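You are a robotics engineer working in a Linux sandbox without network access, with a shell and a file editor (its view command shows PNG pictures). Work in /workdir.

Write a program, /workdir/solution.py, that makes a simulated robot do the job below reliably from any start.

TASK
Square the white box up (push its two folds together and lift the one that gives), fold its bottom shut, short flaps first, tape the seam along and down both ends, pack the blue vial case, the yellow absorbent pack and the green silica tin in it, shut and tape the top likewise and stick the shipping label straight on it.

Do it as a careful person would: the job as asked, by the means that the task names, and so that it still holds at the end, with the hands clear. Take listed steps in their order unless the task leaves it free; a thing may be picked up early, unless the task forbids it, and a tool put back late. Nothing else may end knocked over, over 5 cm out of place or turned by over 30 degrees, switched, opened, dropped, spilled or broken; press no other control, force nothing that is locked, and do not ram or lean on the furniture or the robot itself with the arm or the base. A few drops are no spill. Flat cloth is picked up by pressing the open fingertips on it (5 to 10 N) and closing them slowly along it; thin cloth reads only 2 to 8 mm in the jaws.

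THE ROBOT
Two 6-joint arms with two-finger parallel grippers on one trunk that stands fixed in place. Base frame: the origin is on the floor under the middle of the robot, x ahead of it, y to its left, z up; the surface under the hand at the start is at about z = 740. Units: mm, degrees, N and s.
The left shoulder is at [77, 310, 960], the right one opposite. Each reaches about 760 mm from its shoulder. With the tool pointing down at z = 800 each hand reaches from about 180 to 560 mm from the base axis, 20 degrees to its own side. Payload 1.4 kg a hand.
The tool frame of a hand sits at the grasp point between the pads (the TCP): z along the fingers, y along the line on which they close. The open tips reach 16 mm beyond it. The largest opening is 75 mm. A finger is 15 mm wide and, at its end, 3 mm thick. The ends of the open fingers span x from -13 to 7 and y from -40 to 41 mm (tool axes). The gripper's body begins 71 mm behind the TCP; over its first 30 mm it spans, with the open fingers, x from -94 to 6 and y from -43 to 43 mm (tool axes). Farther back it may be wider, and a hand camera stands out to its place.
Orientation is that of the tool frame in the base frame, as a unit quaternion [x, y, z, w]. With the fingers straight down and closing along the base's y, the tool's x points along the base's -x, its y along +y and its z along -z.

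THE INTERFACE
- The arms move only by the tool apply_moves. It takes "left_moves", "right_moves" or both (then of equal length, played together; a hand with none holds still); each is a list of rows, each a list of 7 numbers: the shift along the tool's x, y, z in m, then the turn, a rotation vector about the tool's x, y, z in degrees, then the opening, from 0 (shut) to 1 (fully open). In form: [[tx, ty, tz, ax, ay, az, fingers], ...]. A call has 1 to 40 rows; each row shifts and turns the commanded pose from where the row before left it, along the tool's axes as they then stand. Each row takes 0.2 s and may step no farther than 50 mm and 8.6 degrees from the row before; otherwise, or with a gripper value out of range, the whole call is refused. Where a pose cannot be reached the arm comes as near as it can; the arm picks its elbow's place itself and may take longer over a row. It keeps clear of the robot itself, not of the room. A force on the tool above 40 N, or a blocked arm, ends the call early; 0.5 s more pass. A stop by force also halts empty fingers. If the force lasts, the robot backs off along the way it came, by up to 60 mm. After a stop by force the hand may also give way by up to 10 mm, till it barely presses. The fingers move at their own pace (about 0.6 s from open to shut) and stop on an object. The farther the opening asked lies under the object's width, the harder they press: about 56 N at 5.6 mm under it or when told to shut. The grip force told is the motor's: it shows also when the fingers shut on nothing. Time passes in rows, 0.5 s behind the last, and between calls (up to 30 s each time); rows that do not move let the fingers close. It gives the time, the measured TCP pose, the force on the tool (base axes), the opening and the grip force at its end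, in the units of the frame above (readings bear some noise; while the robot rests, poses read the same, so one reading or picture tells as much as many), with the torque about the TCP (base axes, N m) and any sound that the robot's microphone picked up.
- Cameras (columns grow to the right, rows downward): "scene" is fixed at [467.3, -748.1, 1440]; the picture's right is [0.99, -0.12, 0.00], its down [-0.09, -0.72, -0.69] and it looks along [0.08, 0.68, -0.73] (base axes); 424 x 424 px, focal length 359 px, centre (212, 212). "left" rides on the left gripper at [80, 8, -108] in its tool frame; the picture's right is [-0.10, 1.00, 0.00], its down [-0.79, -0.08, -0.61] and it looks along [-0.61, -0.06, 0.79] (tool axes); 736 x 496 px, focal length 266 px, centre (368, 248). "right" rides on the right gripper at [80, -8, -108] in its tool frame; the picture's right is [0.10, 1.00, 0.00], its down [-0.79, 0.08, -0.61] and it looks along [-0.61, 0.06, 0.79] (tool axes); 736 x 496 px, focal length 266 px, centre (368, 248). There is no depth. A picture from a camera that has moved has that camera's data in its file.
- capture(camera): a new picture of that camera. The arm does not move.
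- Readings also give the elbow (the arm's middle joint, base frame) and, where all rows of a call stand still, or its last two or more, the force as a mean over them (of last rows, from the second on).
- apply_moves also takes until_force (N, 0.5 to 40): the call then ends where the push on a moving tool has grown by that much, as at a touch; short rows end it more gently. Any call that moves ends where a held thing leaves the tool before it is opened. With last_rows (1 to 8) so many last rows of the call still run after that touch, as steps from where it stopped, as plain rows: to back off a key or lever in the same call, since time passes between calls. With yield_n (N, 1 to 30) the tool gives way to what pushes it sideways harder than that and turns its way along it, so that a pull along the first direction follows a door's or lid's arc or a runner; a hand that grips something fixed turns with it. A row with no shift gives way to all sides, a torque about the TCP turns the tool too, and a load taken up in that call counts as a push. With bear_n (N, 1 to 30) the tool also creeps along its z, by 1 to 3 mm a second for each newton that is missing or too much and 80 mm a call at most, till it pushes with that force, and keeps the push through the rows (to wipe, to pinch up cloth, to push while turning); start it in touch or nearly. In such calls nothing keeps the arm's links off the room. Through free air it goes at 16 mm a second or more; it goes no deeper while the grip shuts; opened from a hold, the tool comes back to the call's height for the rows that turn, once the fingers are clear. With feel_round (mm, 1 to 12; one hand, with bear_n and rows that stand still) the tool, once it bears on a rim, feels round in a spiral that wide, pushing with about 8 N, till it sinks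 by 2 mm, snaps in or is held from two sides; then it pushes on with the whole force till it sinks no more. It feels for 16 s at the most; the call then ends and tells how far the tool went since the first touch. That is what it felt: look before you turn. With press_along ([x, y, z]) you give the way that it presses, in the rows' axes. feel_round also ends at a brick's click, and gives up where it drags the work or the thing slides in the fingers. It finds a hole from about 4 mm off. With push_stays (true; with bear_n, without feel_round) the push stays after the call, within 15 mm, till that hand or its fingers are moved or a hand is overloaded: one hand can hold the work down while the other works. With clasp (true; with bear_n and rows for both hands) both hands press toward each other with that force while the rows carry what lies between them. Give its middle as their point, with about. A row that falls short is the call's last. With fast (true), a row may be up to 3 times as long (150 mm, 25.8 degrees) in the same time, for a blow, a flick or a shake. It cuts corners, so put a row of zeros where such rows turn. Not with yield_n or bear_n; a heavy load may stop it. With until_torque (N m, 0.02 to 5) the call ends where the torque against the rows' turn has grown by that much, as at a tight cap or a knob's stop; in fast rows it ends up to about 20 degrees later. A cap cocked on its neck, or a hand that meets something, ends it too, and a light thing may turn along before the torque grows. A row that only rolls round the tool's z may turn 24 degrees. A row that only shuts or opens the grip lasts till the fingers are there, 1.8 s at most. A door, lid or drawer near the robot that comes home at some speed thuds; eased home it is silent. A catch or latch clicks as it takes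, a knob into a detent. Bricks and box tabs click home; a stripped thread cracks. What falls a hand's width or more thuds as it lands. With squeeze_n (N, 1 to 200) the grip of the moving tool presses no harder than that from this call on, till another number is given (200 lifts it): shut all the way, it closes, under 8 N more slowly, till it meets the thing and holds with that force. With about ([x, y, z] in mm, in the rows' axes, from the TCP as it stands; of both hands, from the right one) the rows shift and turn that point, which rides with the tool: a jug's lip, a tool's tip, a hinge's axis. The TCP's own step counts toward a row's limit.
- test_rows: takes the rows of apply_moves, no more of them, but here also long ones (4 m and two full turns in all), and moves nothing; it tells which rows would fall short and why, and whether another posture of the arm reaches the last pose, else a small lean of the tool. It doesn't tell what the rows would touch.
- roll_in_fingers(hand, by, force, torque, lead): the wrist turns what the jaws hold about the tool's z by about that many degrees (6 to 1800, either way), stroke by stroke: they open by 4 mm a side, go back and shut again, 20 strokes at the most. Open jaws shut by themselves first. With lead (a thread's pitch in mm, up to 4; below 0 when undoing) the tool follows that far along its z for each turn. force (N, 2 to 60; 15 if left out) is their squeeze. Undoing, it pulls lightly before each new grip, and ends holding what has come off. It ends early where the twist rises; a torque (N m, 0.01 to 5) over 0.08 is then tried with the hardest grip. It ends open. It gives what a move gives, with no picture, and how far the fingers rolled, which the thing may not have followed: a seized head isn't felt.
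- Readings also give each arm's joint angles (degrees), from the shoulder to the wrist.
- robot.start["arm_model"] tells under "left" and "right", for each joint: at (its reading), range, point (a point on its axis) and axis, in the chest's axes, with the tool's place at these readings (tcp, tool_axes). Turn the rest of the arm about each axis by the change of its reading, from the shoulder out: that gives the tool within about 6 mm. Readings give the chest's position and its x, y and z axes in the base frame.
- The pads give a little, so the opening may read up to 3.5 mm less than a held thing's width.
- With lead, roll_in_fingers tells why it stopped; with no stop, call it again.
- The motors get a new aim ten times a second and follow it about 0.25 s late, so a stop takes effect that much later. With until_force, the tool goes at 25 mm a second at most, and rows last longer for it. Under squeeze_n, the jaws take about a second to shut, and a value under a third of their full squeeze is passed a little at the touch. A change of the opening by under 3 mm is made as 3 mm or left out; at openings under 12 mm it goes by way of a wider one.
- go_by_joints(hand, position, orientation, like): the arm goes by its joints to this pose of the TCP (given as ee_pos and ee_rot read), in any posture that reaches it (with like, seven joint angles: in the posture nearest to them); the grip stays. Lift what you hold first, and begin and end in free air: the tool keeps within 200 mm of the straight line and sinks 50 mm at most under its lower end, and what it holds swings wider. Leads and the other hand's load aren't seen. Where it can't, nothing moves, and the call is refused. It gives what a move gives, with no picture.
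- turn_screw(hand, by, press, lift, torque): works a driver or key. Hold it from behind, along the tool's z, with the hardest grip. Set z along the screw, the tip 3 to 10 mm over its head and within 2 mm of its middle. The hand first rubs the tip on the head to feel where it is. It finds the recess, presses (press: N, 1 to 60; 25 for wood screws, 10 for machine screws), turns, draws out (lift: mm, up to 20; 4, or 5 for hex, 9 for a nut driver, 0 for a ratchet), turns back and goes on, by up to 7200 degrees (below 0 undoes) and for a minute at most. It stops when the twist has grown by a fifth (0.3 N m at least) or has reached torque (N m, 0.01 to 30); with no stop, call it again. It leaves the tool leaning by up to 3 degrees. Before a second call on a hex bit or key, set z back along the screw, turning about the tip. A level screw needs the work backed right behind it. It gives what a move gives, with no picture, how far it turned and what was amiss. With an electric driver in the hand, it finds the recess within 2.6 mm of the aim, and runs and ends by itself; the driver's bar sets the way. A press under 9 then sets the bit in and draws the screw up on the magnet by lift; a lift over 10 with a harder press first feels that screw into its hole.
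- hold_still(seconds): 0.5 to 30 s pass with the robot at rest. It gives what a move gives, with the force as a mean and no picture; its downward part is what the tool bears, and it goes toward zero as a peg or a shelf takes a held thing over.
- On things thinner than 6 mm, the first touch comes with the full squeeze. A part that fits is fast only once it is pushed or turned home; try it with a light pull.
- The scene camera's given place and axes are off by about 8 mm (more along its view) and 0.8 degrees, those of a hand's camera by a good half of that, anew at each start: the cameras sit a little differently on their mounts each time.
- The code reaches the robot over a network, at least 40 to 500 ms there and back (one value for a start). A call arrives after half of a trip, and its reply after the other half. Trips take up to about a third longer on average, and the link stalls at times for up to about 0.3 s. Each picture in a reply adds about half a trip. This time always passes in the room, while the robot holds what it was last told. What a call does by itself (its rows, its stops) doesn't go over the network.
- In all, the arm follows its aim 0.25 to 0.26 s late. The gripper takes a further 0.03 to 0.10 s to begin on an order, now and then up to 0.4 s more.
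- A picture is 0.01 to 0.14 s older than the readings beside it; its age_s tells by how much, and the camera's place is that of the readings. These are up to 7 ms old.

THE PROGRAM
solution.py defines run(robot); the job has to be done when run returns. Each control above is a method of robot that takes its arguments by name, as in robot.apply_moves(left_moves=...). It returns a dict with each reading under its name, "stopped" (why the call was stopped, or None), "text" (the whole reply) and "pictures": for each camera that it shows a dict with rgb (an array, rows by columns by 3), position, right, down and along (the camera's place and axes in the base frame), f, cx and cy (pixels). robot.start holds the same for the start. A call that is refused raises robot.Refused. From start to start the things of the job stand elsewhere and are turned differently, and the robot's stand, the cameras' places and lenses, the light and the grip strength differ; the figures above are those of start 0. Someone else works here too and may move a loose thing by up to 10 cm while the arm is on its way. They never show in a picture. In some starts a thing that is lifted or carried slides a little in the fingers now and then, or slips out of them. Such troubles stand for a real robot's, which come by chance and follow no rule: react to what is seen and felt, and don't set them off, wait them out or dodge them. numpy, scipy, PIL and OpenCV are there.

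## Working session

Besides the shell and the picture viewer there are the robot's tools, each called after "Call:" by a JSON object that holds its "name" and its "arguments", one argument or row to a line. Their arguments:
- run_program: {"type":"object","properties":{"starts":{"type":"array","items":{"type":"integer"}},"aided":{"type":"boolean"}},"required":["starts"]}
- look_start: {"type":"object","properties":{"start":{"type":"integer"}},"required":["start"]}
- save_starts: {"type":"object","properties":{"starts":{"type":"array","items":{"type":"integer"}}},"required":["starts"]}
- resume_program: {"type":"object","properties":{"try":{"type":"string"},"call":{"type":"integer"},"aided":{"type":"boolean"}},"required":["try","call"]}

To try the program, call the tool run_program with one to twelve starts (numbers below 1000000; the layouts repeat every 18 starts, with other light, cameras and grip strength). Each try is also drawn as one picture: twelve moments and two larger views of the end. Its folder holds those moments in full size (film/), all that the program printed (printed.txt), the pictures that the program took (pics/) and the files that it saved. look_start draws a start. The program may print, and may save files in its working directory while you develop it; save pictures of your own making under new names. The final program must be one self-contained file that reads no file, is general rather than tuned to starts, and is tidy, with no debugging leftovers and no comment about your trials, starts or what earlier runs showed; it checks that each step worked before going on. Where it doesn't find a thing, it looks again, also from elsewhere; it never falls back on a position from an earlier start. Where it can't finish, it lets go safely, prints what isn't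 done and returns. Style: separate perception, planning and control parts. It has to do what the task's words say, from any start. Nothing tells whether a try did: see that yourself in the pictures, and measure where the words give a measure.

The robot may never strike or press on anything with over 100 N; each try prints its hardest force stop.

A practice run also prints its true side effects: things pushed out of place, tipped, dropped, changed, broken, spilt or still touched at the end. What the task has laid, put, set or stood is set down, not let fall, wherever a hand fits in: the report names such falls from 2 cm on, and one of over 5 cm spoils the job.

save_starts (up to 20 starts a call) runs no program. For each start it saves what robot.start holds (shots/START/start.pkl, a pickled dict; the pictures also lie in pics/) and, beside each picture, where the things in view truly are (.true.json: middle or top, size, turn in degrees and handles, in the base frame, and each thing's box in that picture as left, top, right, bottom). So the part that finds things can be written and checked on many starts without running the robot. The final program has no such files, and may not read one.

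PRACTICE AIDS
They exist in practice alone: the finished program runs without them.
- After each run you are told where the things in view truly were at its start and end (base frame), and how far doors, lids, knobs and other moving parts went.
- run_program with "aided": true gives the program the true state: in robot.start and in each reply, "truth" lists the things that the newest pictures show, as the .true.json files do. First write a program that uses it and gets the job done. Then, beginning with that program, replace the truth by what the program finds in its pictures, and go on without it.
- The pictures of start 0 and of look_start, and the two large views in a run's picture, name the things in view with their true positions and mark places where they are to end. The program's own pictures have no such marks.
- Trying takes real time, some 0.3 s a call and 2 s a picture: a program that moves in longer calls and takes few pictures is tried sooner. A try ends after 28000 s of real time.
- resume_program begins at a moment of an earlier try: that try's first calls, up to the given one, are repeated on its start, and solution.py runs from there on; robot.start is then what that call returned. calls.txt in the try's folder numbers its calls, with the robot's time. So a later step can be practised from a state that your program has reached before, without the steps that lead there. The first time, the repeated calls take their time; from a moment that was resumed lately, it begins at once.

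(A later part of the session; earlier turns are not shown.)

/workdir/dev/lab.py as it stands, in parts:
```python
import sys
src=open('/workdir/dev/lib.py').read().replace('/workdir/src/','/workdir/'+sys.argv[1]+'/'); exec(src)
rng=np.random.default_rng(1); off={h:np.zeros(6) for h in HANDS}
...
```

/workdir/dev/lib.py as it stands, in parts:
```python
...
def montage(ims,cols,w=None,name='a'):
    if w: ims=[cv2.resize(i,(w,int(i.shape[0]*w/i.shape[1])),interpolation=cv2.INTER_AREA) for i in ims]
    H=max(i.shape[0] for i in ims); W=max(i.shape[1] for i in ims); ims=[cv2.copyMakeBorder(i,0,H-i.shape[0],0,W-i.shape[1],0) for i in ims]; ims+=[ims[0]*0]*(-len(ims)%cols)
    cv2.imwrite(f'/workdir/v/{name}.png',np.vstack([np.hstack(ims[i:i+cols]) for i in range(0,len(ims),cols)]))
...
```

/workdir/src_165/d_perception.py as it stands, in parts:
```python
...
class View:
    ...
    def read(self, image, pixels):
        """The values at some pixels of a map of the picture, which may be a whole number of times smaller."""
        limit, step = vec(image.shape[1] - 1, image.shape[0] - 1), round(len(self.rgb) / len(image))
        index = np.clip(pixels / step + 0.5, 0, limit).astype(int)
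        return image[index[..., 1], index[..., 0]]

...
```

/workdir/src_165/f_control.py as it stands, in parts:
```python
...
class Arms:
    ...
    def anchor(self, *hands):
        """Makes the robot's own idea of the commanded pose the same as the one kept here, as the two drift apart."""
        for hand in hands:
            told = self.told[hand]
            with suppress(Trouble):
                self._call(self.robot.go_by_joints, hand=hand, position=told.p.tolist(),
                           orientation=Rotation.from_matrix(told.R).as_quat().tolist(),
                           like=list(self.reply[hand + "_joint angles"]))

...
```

View /workdir/v/end.png

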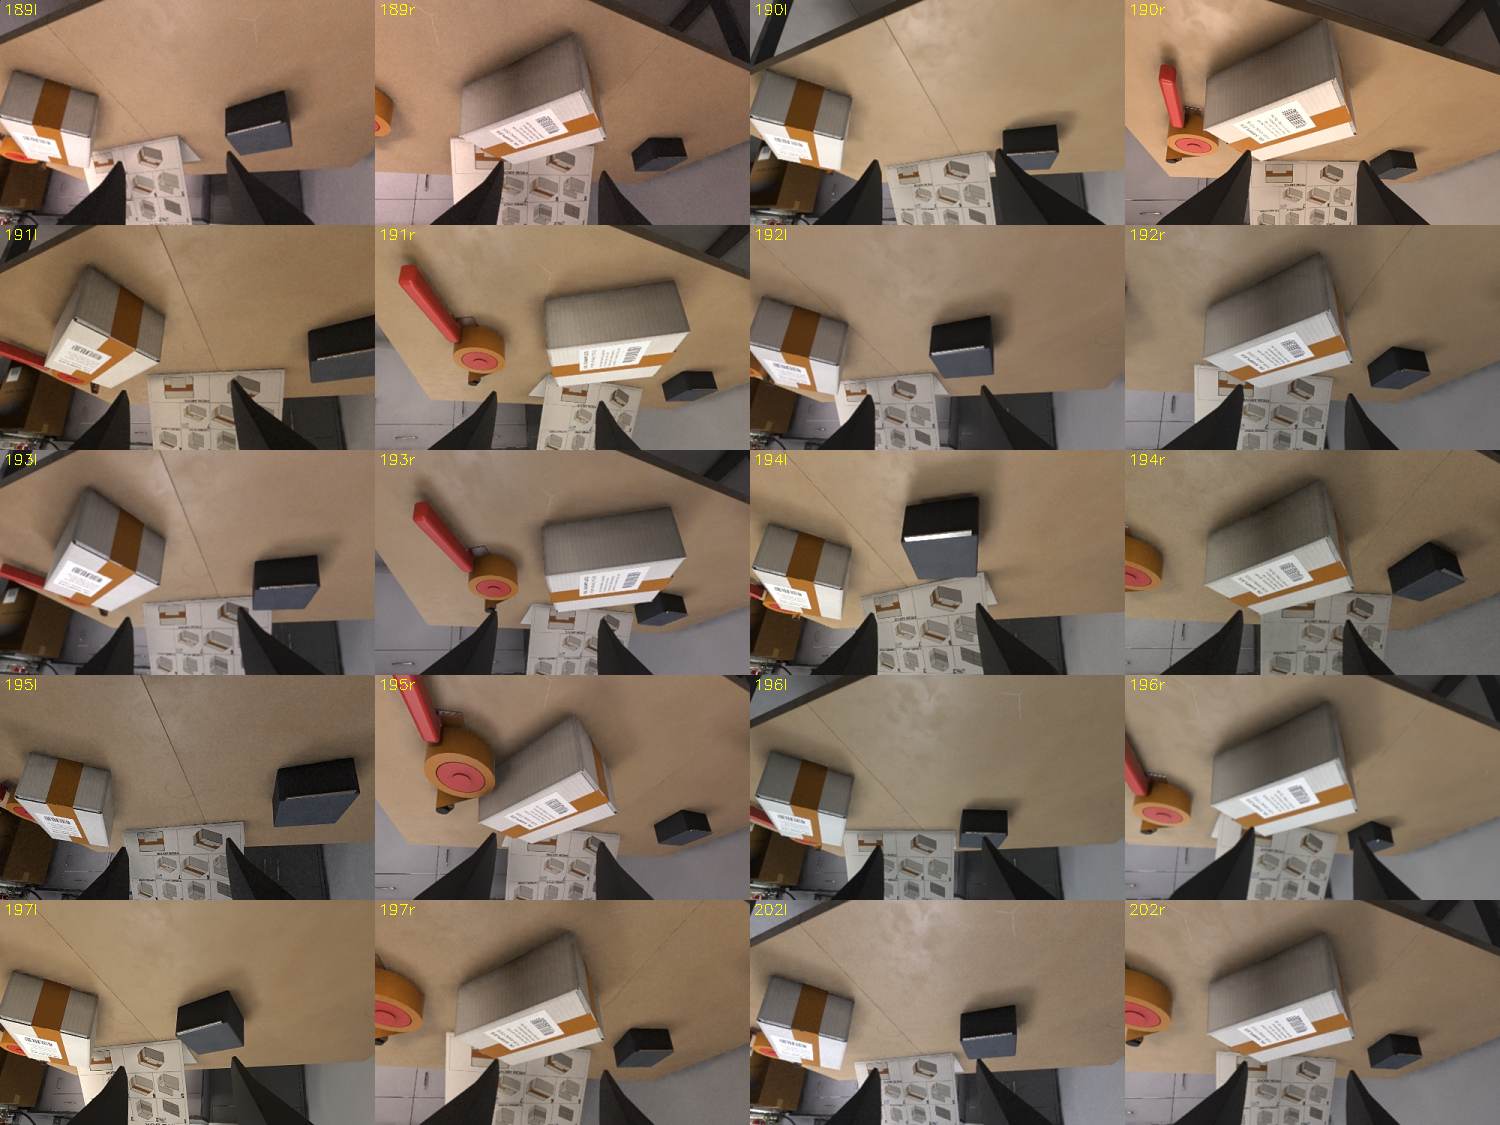

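View /workdir/v/b.png

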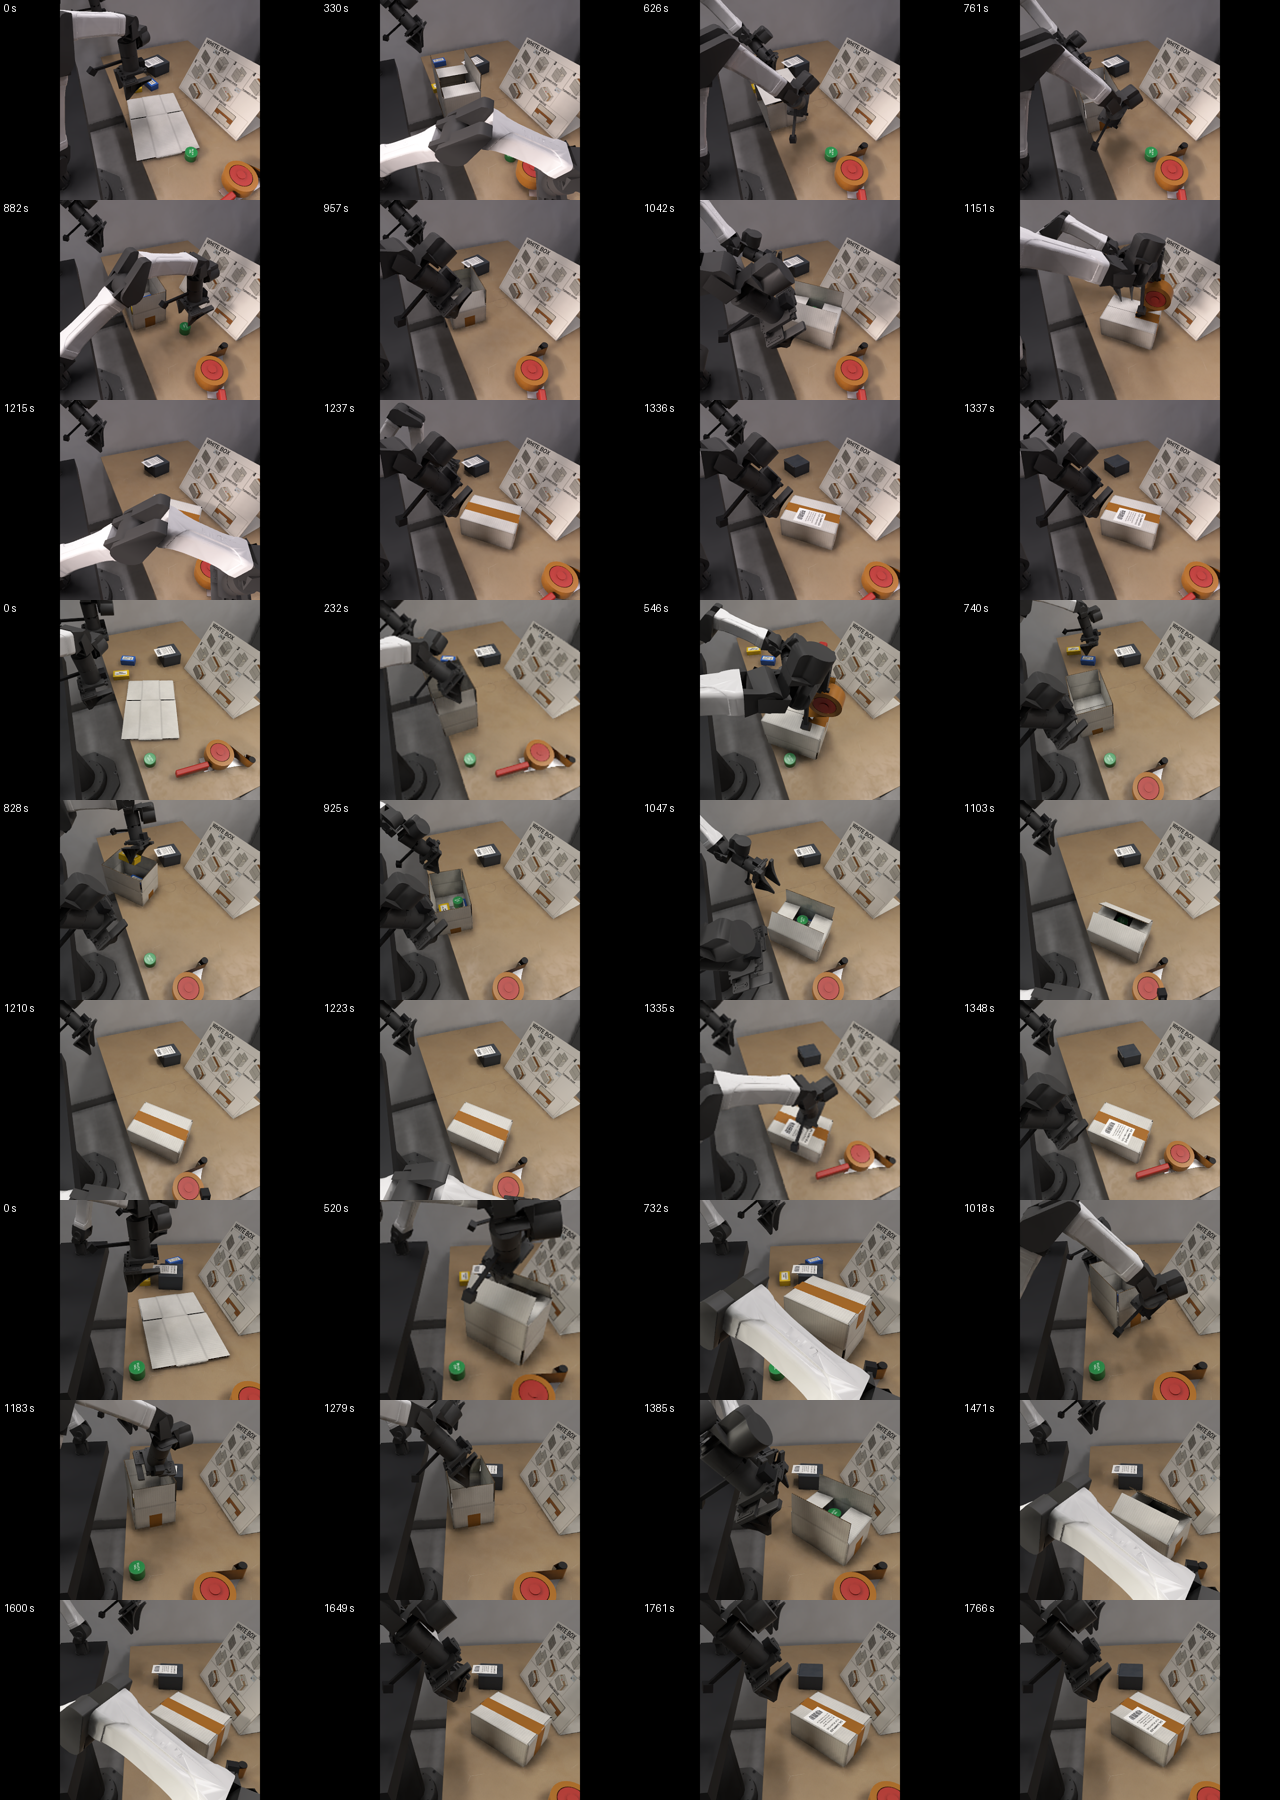

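```bash
cd /workdir && export OMP_NUM_THREADS=1 && cat > dev/t.py <<'E'
exec(open('/workdir/dev/lib.py').read())
import os
ims=[]
def pics(s):
    d=f'/workdir/runs/166_start{s}/'
    calls=[l.split() for l in open(d+'calls.txt')]
    fs=sorted((f for f in os.listdir(d+'pics') if f.endswith('png')),key=lambda f:int(f.split('_')[0]))
    caps=[c for c in calls if c[3]=='capture']
    fs=fs[len(fs)-len(caps):]
    return d,calls,[(float(c[1]),f) for c,f in zip(caps,fs)]
def add(d,t,f,s):
    im=cv2.imread(d+'pics/'+f); im=cv2.resize(im,(420,420) if 'scene' in f else (420,283)); cv2.putText(im,f'{s} {t:.0f}s {f}',(5,18),0,0.55,(0,255,255),2); ims.append(im)
d,calls,P=pics(189)
k=[i for i in range(10,len(calls)-3) if all(calls[i+j][3]=='go_by_joints' for j in range(3))]; print([calls[i][:2] for i in k])
t0=float(calls[k[0]][1])
for t,f in [p for p in P if p[0]<t0][-2:]+[p for p in P if p[0]>t0 and 'left' not in p[1]][:2]: add(d,t,f,189)
d,calls,P=pics(190)
for lo,hi in ((560,640),(700,760),(1170,1260)):
    sel=[p for p in P if lo<p[0]<hi]; print([(round(t),f[:-4]) for t,f in sel])
    for cam in ('left','right'):
        q=[p for p in sel if cam in p[1]]
        for t,f in (q[len(q)//3],q[-1]): add(d,t,f,190)
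montage(ims,4,name='b')
E
python dev/t.py
```

```text
[['464', '863.9']]
[(597, '301_left'), (597, '302_right'), (598, '303_scene'), (598, '304_left'), (598, '305_right'), (598, '306_scene'), (599, '307_left'), (600, '308_right'), (600, '309_scene'), (600, '310_left'), (600, '311_right'), (600, '312_scene'), (620, '316_left'), (620, '317_right'), (621, '318_scene'), (635, '323_left'), (635, '324_right'), (636, '325_scene')]
[(734, '376_left'), (734, '377_right'), (734, '378_scene'), (740, '382_left'), (740, '383_right'), (740, '384_scene'), (743, '387_left'), (743, '388_scene'), (755, '393_left'), (755, '394_right'), (755, '395_scene')]
[(1209, '615_left'), (1209, '616_right'), (1209, '617_scene'), (1210, '618_left'), (1210, '619_right'), (1210, '620_scene'), (1211, '621_left'), (1211, '622_right'), (1211, '623_scene'), (1211, '624_left'), (1212, '625_right'), (1212, '626_scene'), (1220, '630_left'), (1220, '631_right'), (1221, '632_scene'), (1223, '635_right'), (1223, '636_scene'), (1232, '641_right'), (1232, '642_scene'), (1238, '646_left'), (1238, '647_right'), (1238, '648_scene'), (1246, '652_left'), (1246, '653_right'), (1246, '654_scene'), (1256, '659_left')]
```

View /workdir/v/b.png

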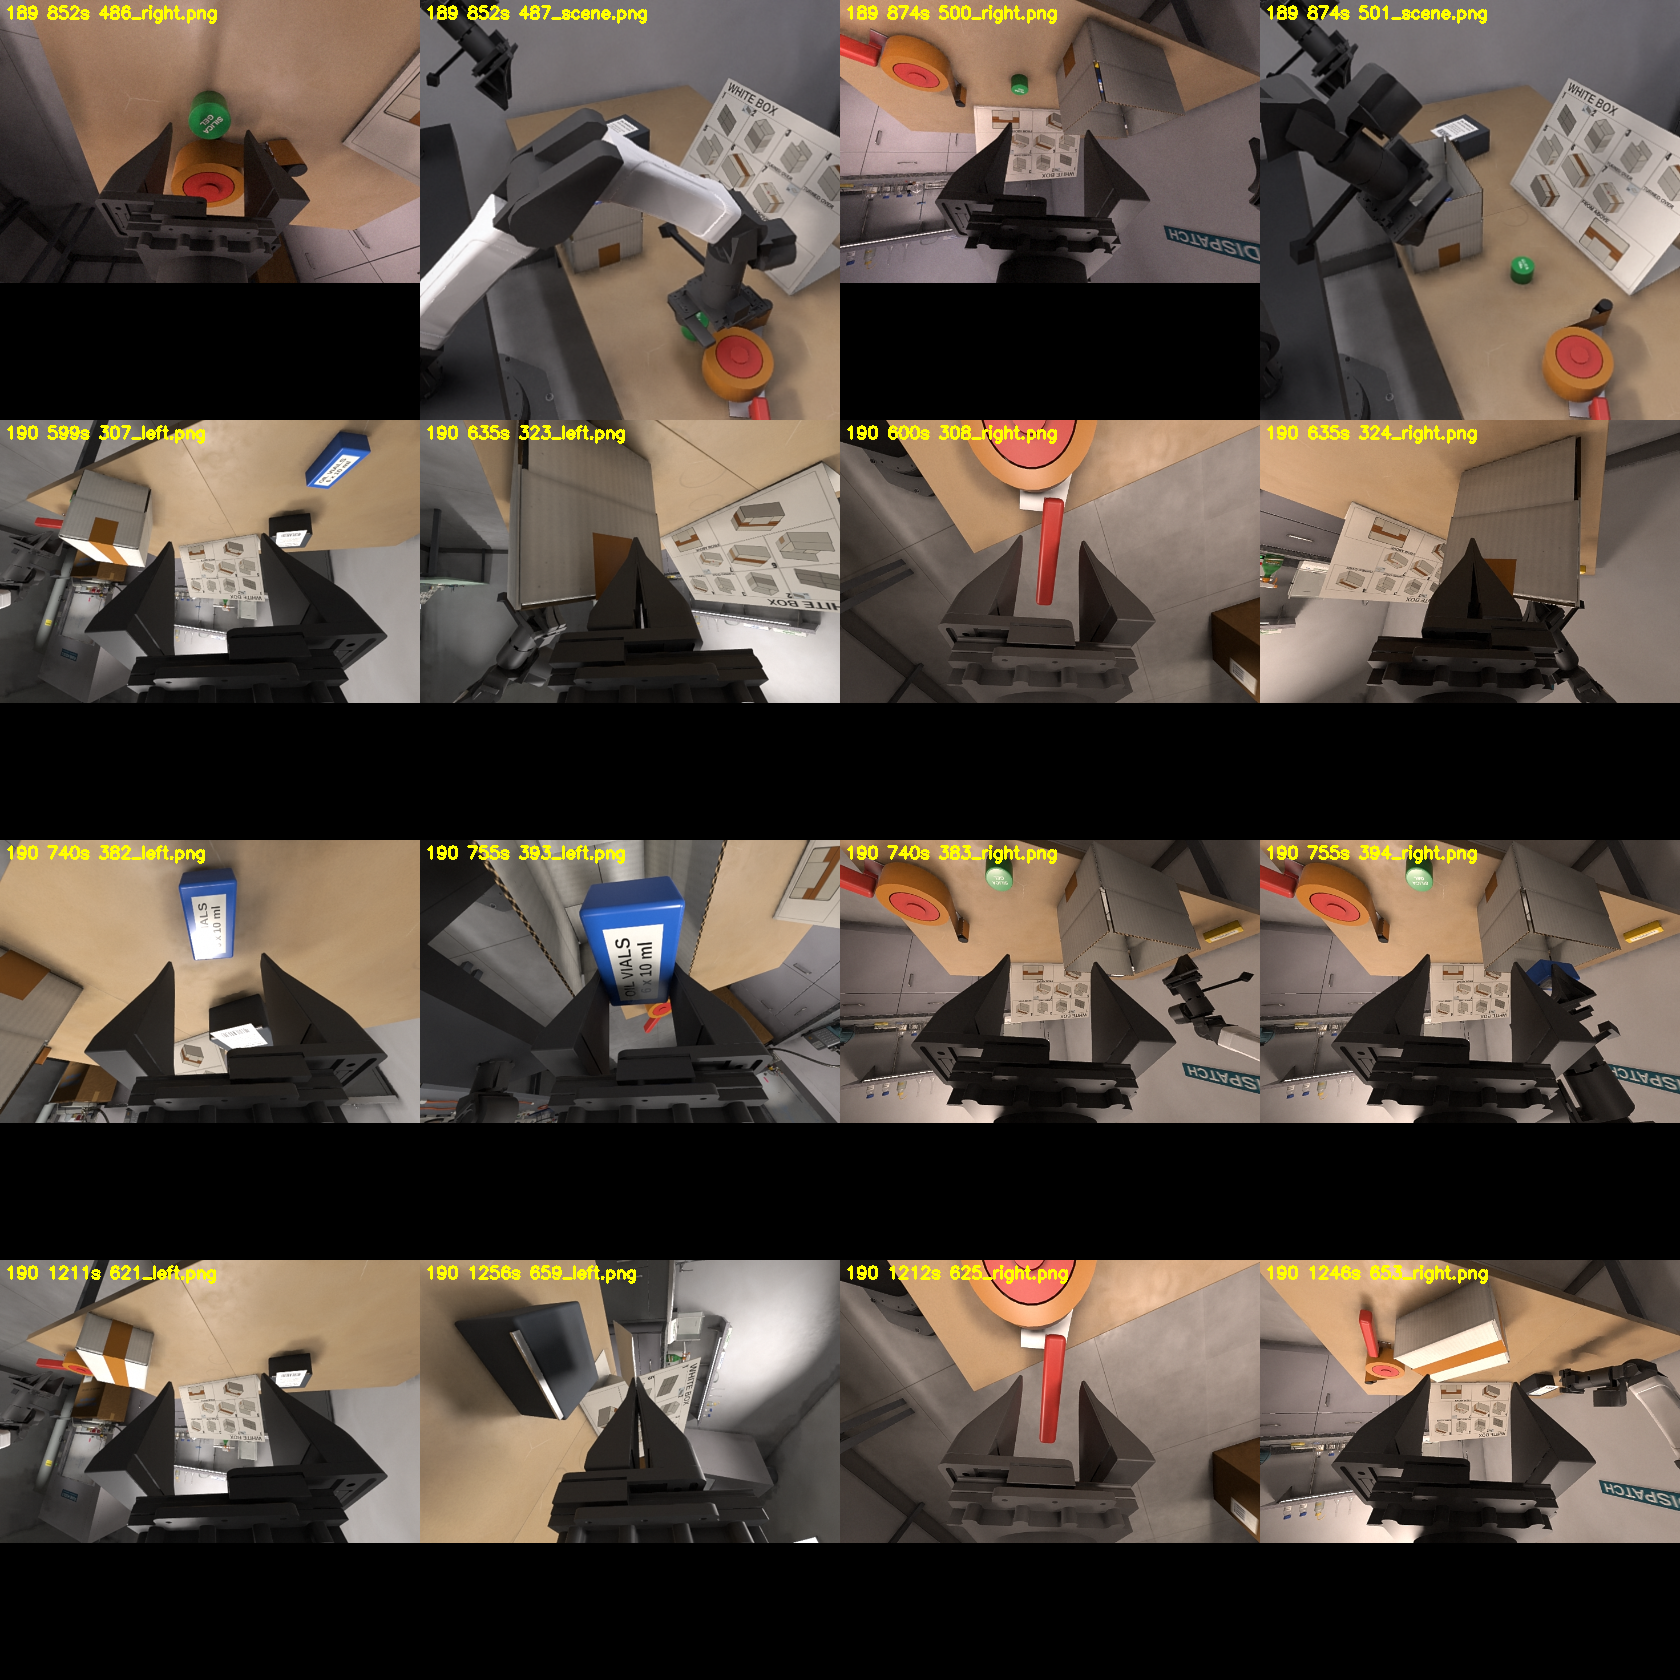

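```bash
cd /workdir && cmp solution.py runs/166_start202/solution.py && echo "same as run"; OMP_NUM_THREADS=1 python dev/lint.py; grep -nE "\bopen\(|pickle|imwrite|imread|truth|np\.(load|save)" solution.py | grep -v is_open; grep -c "print(" solution.py
```

```text
same as run
unused []
dups []
3105 lines
3
```

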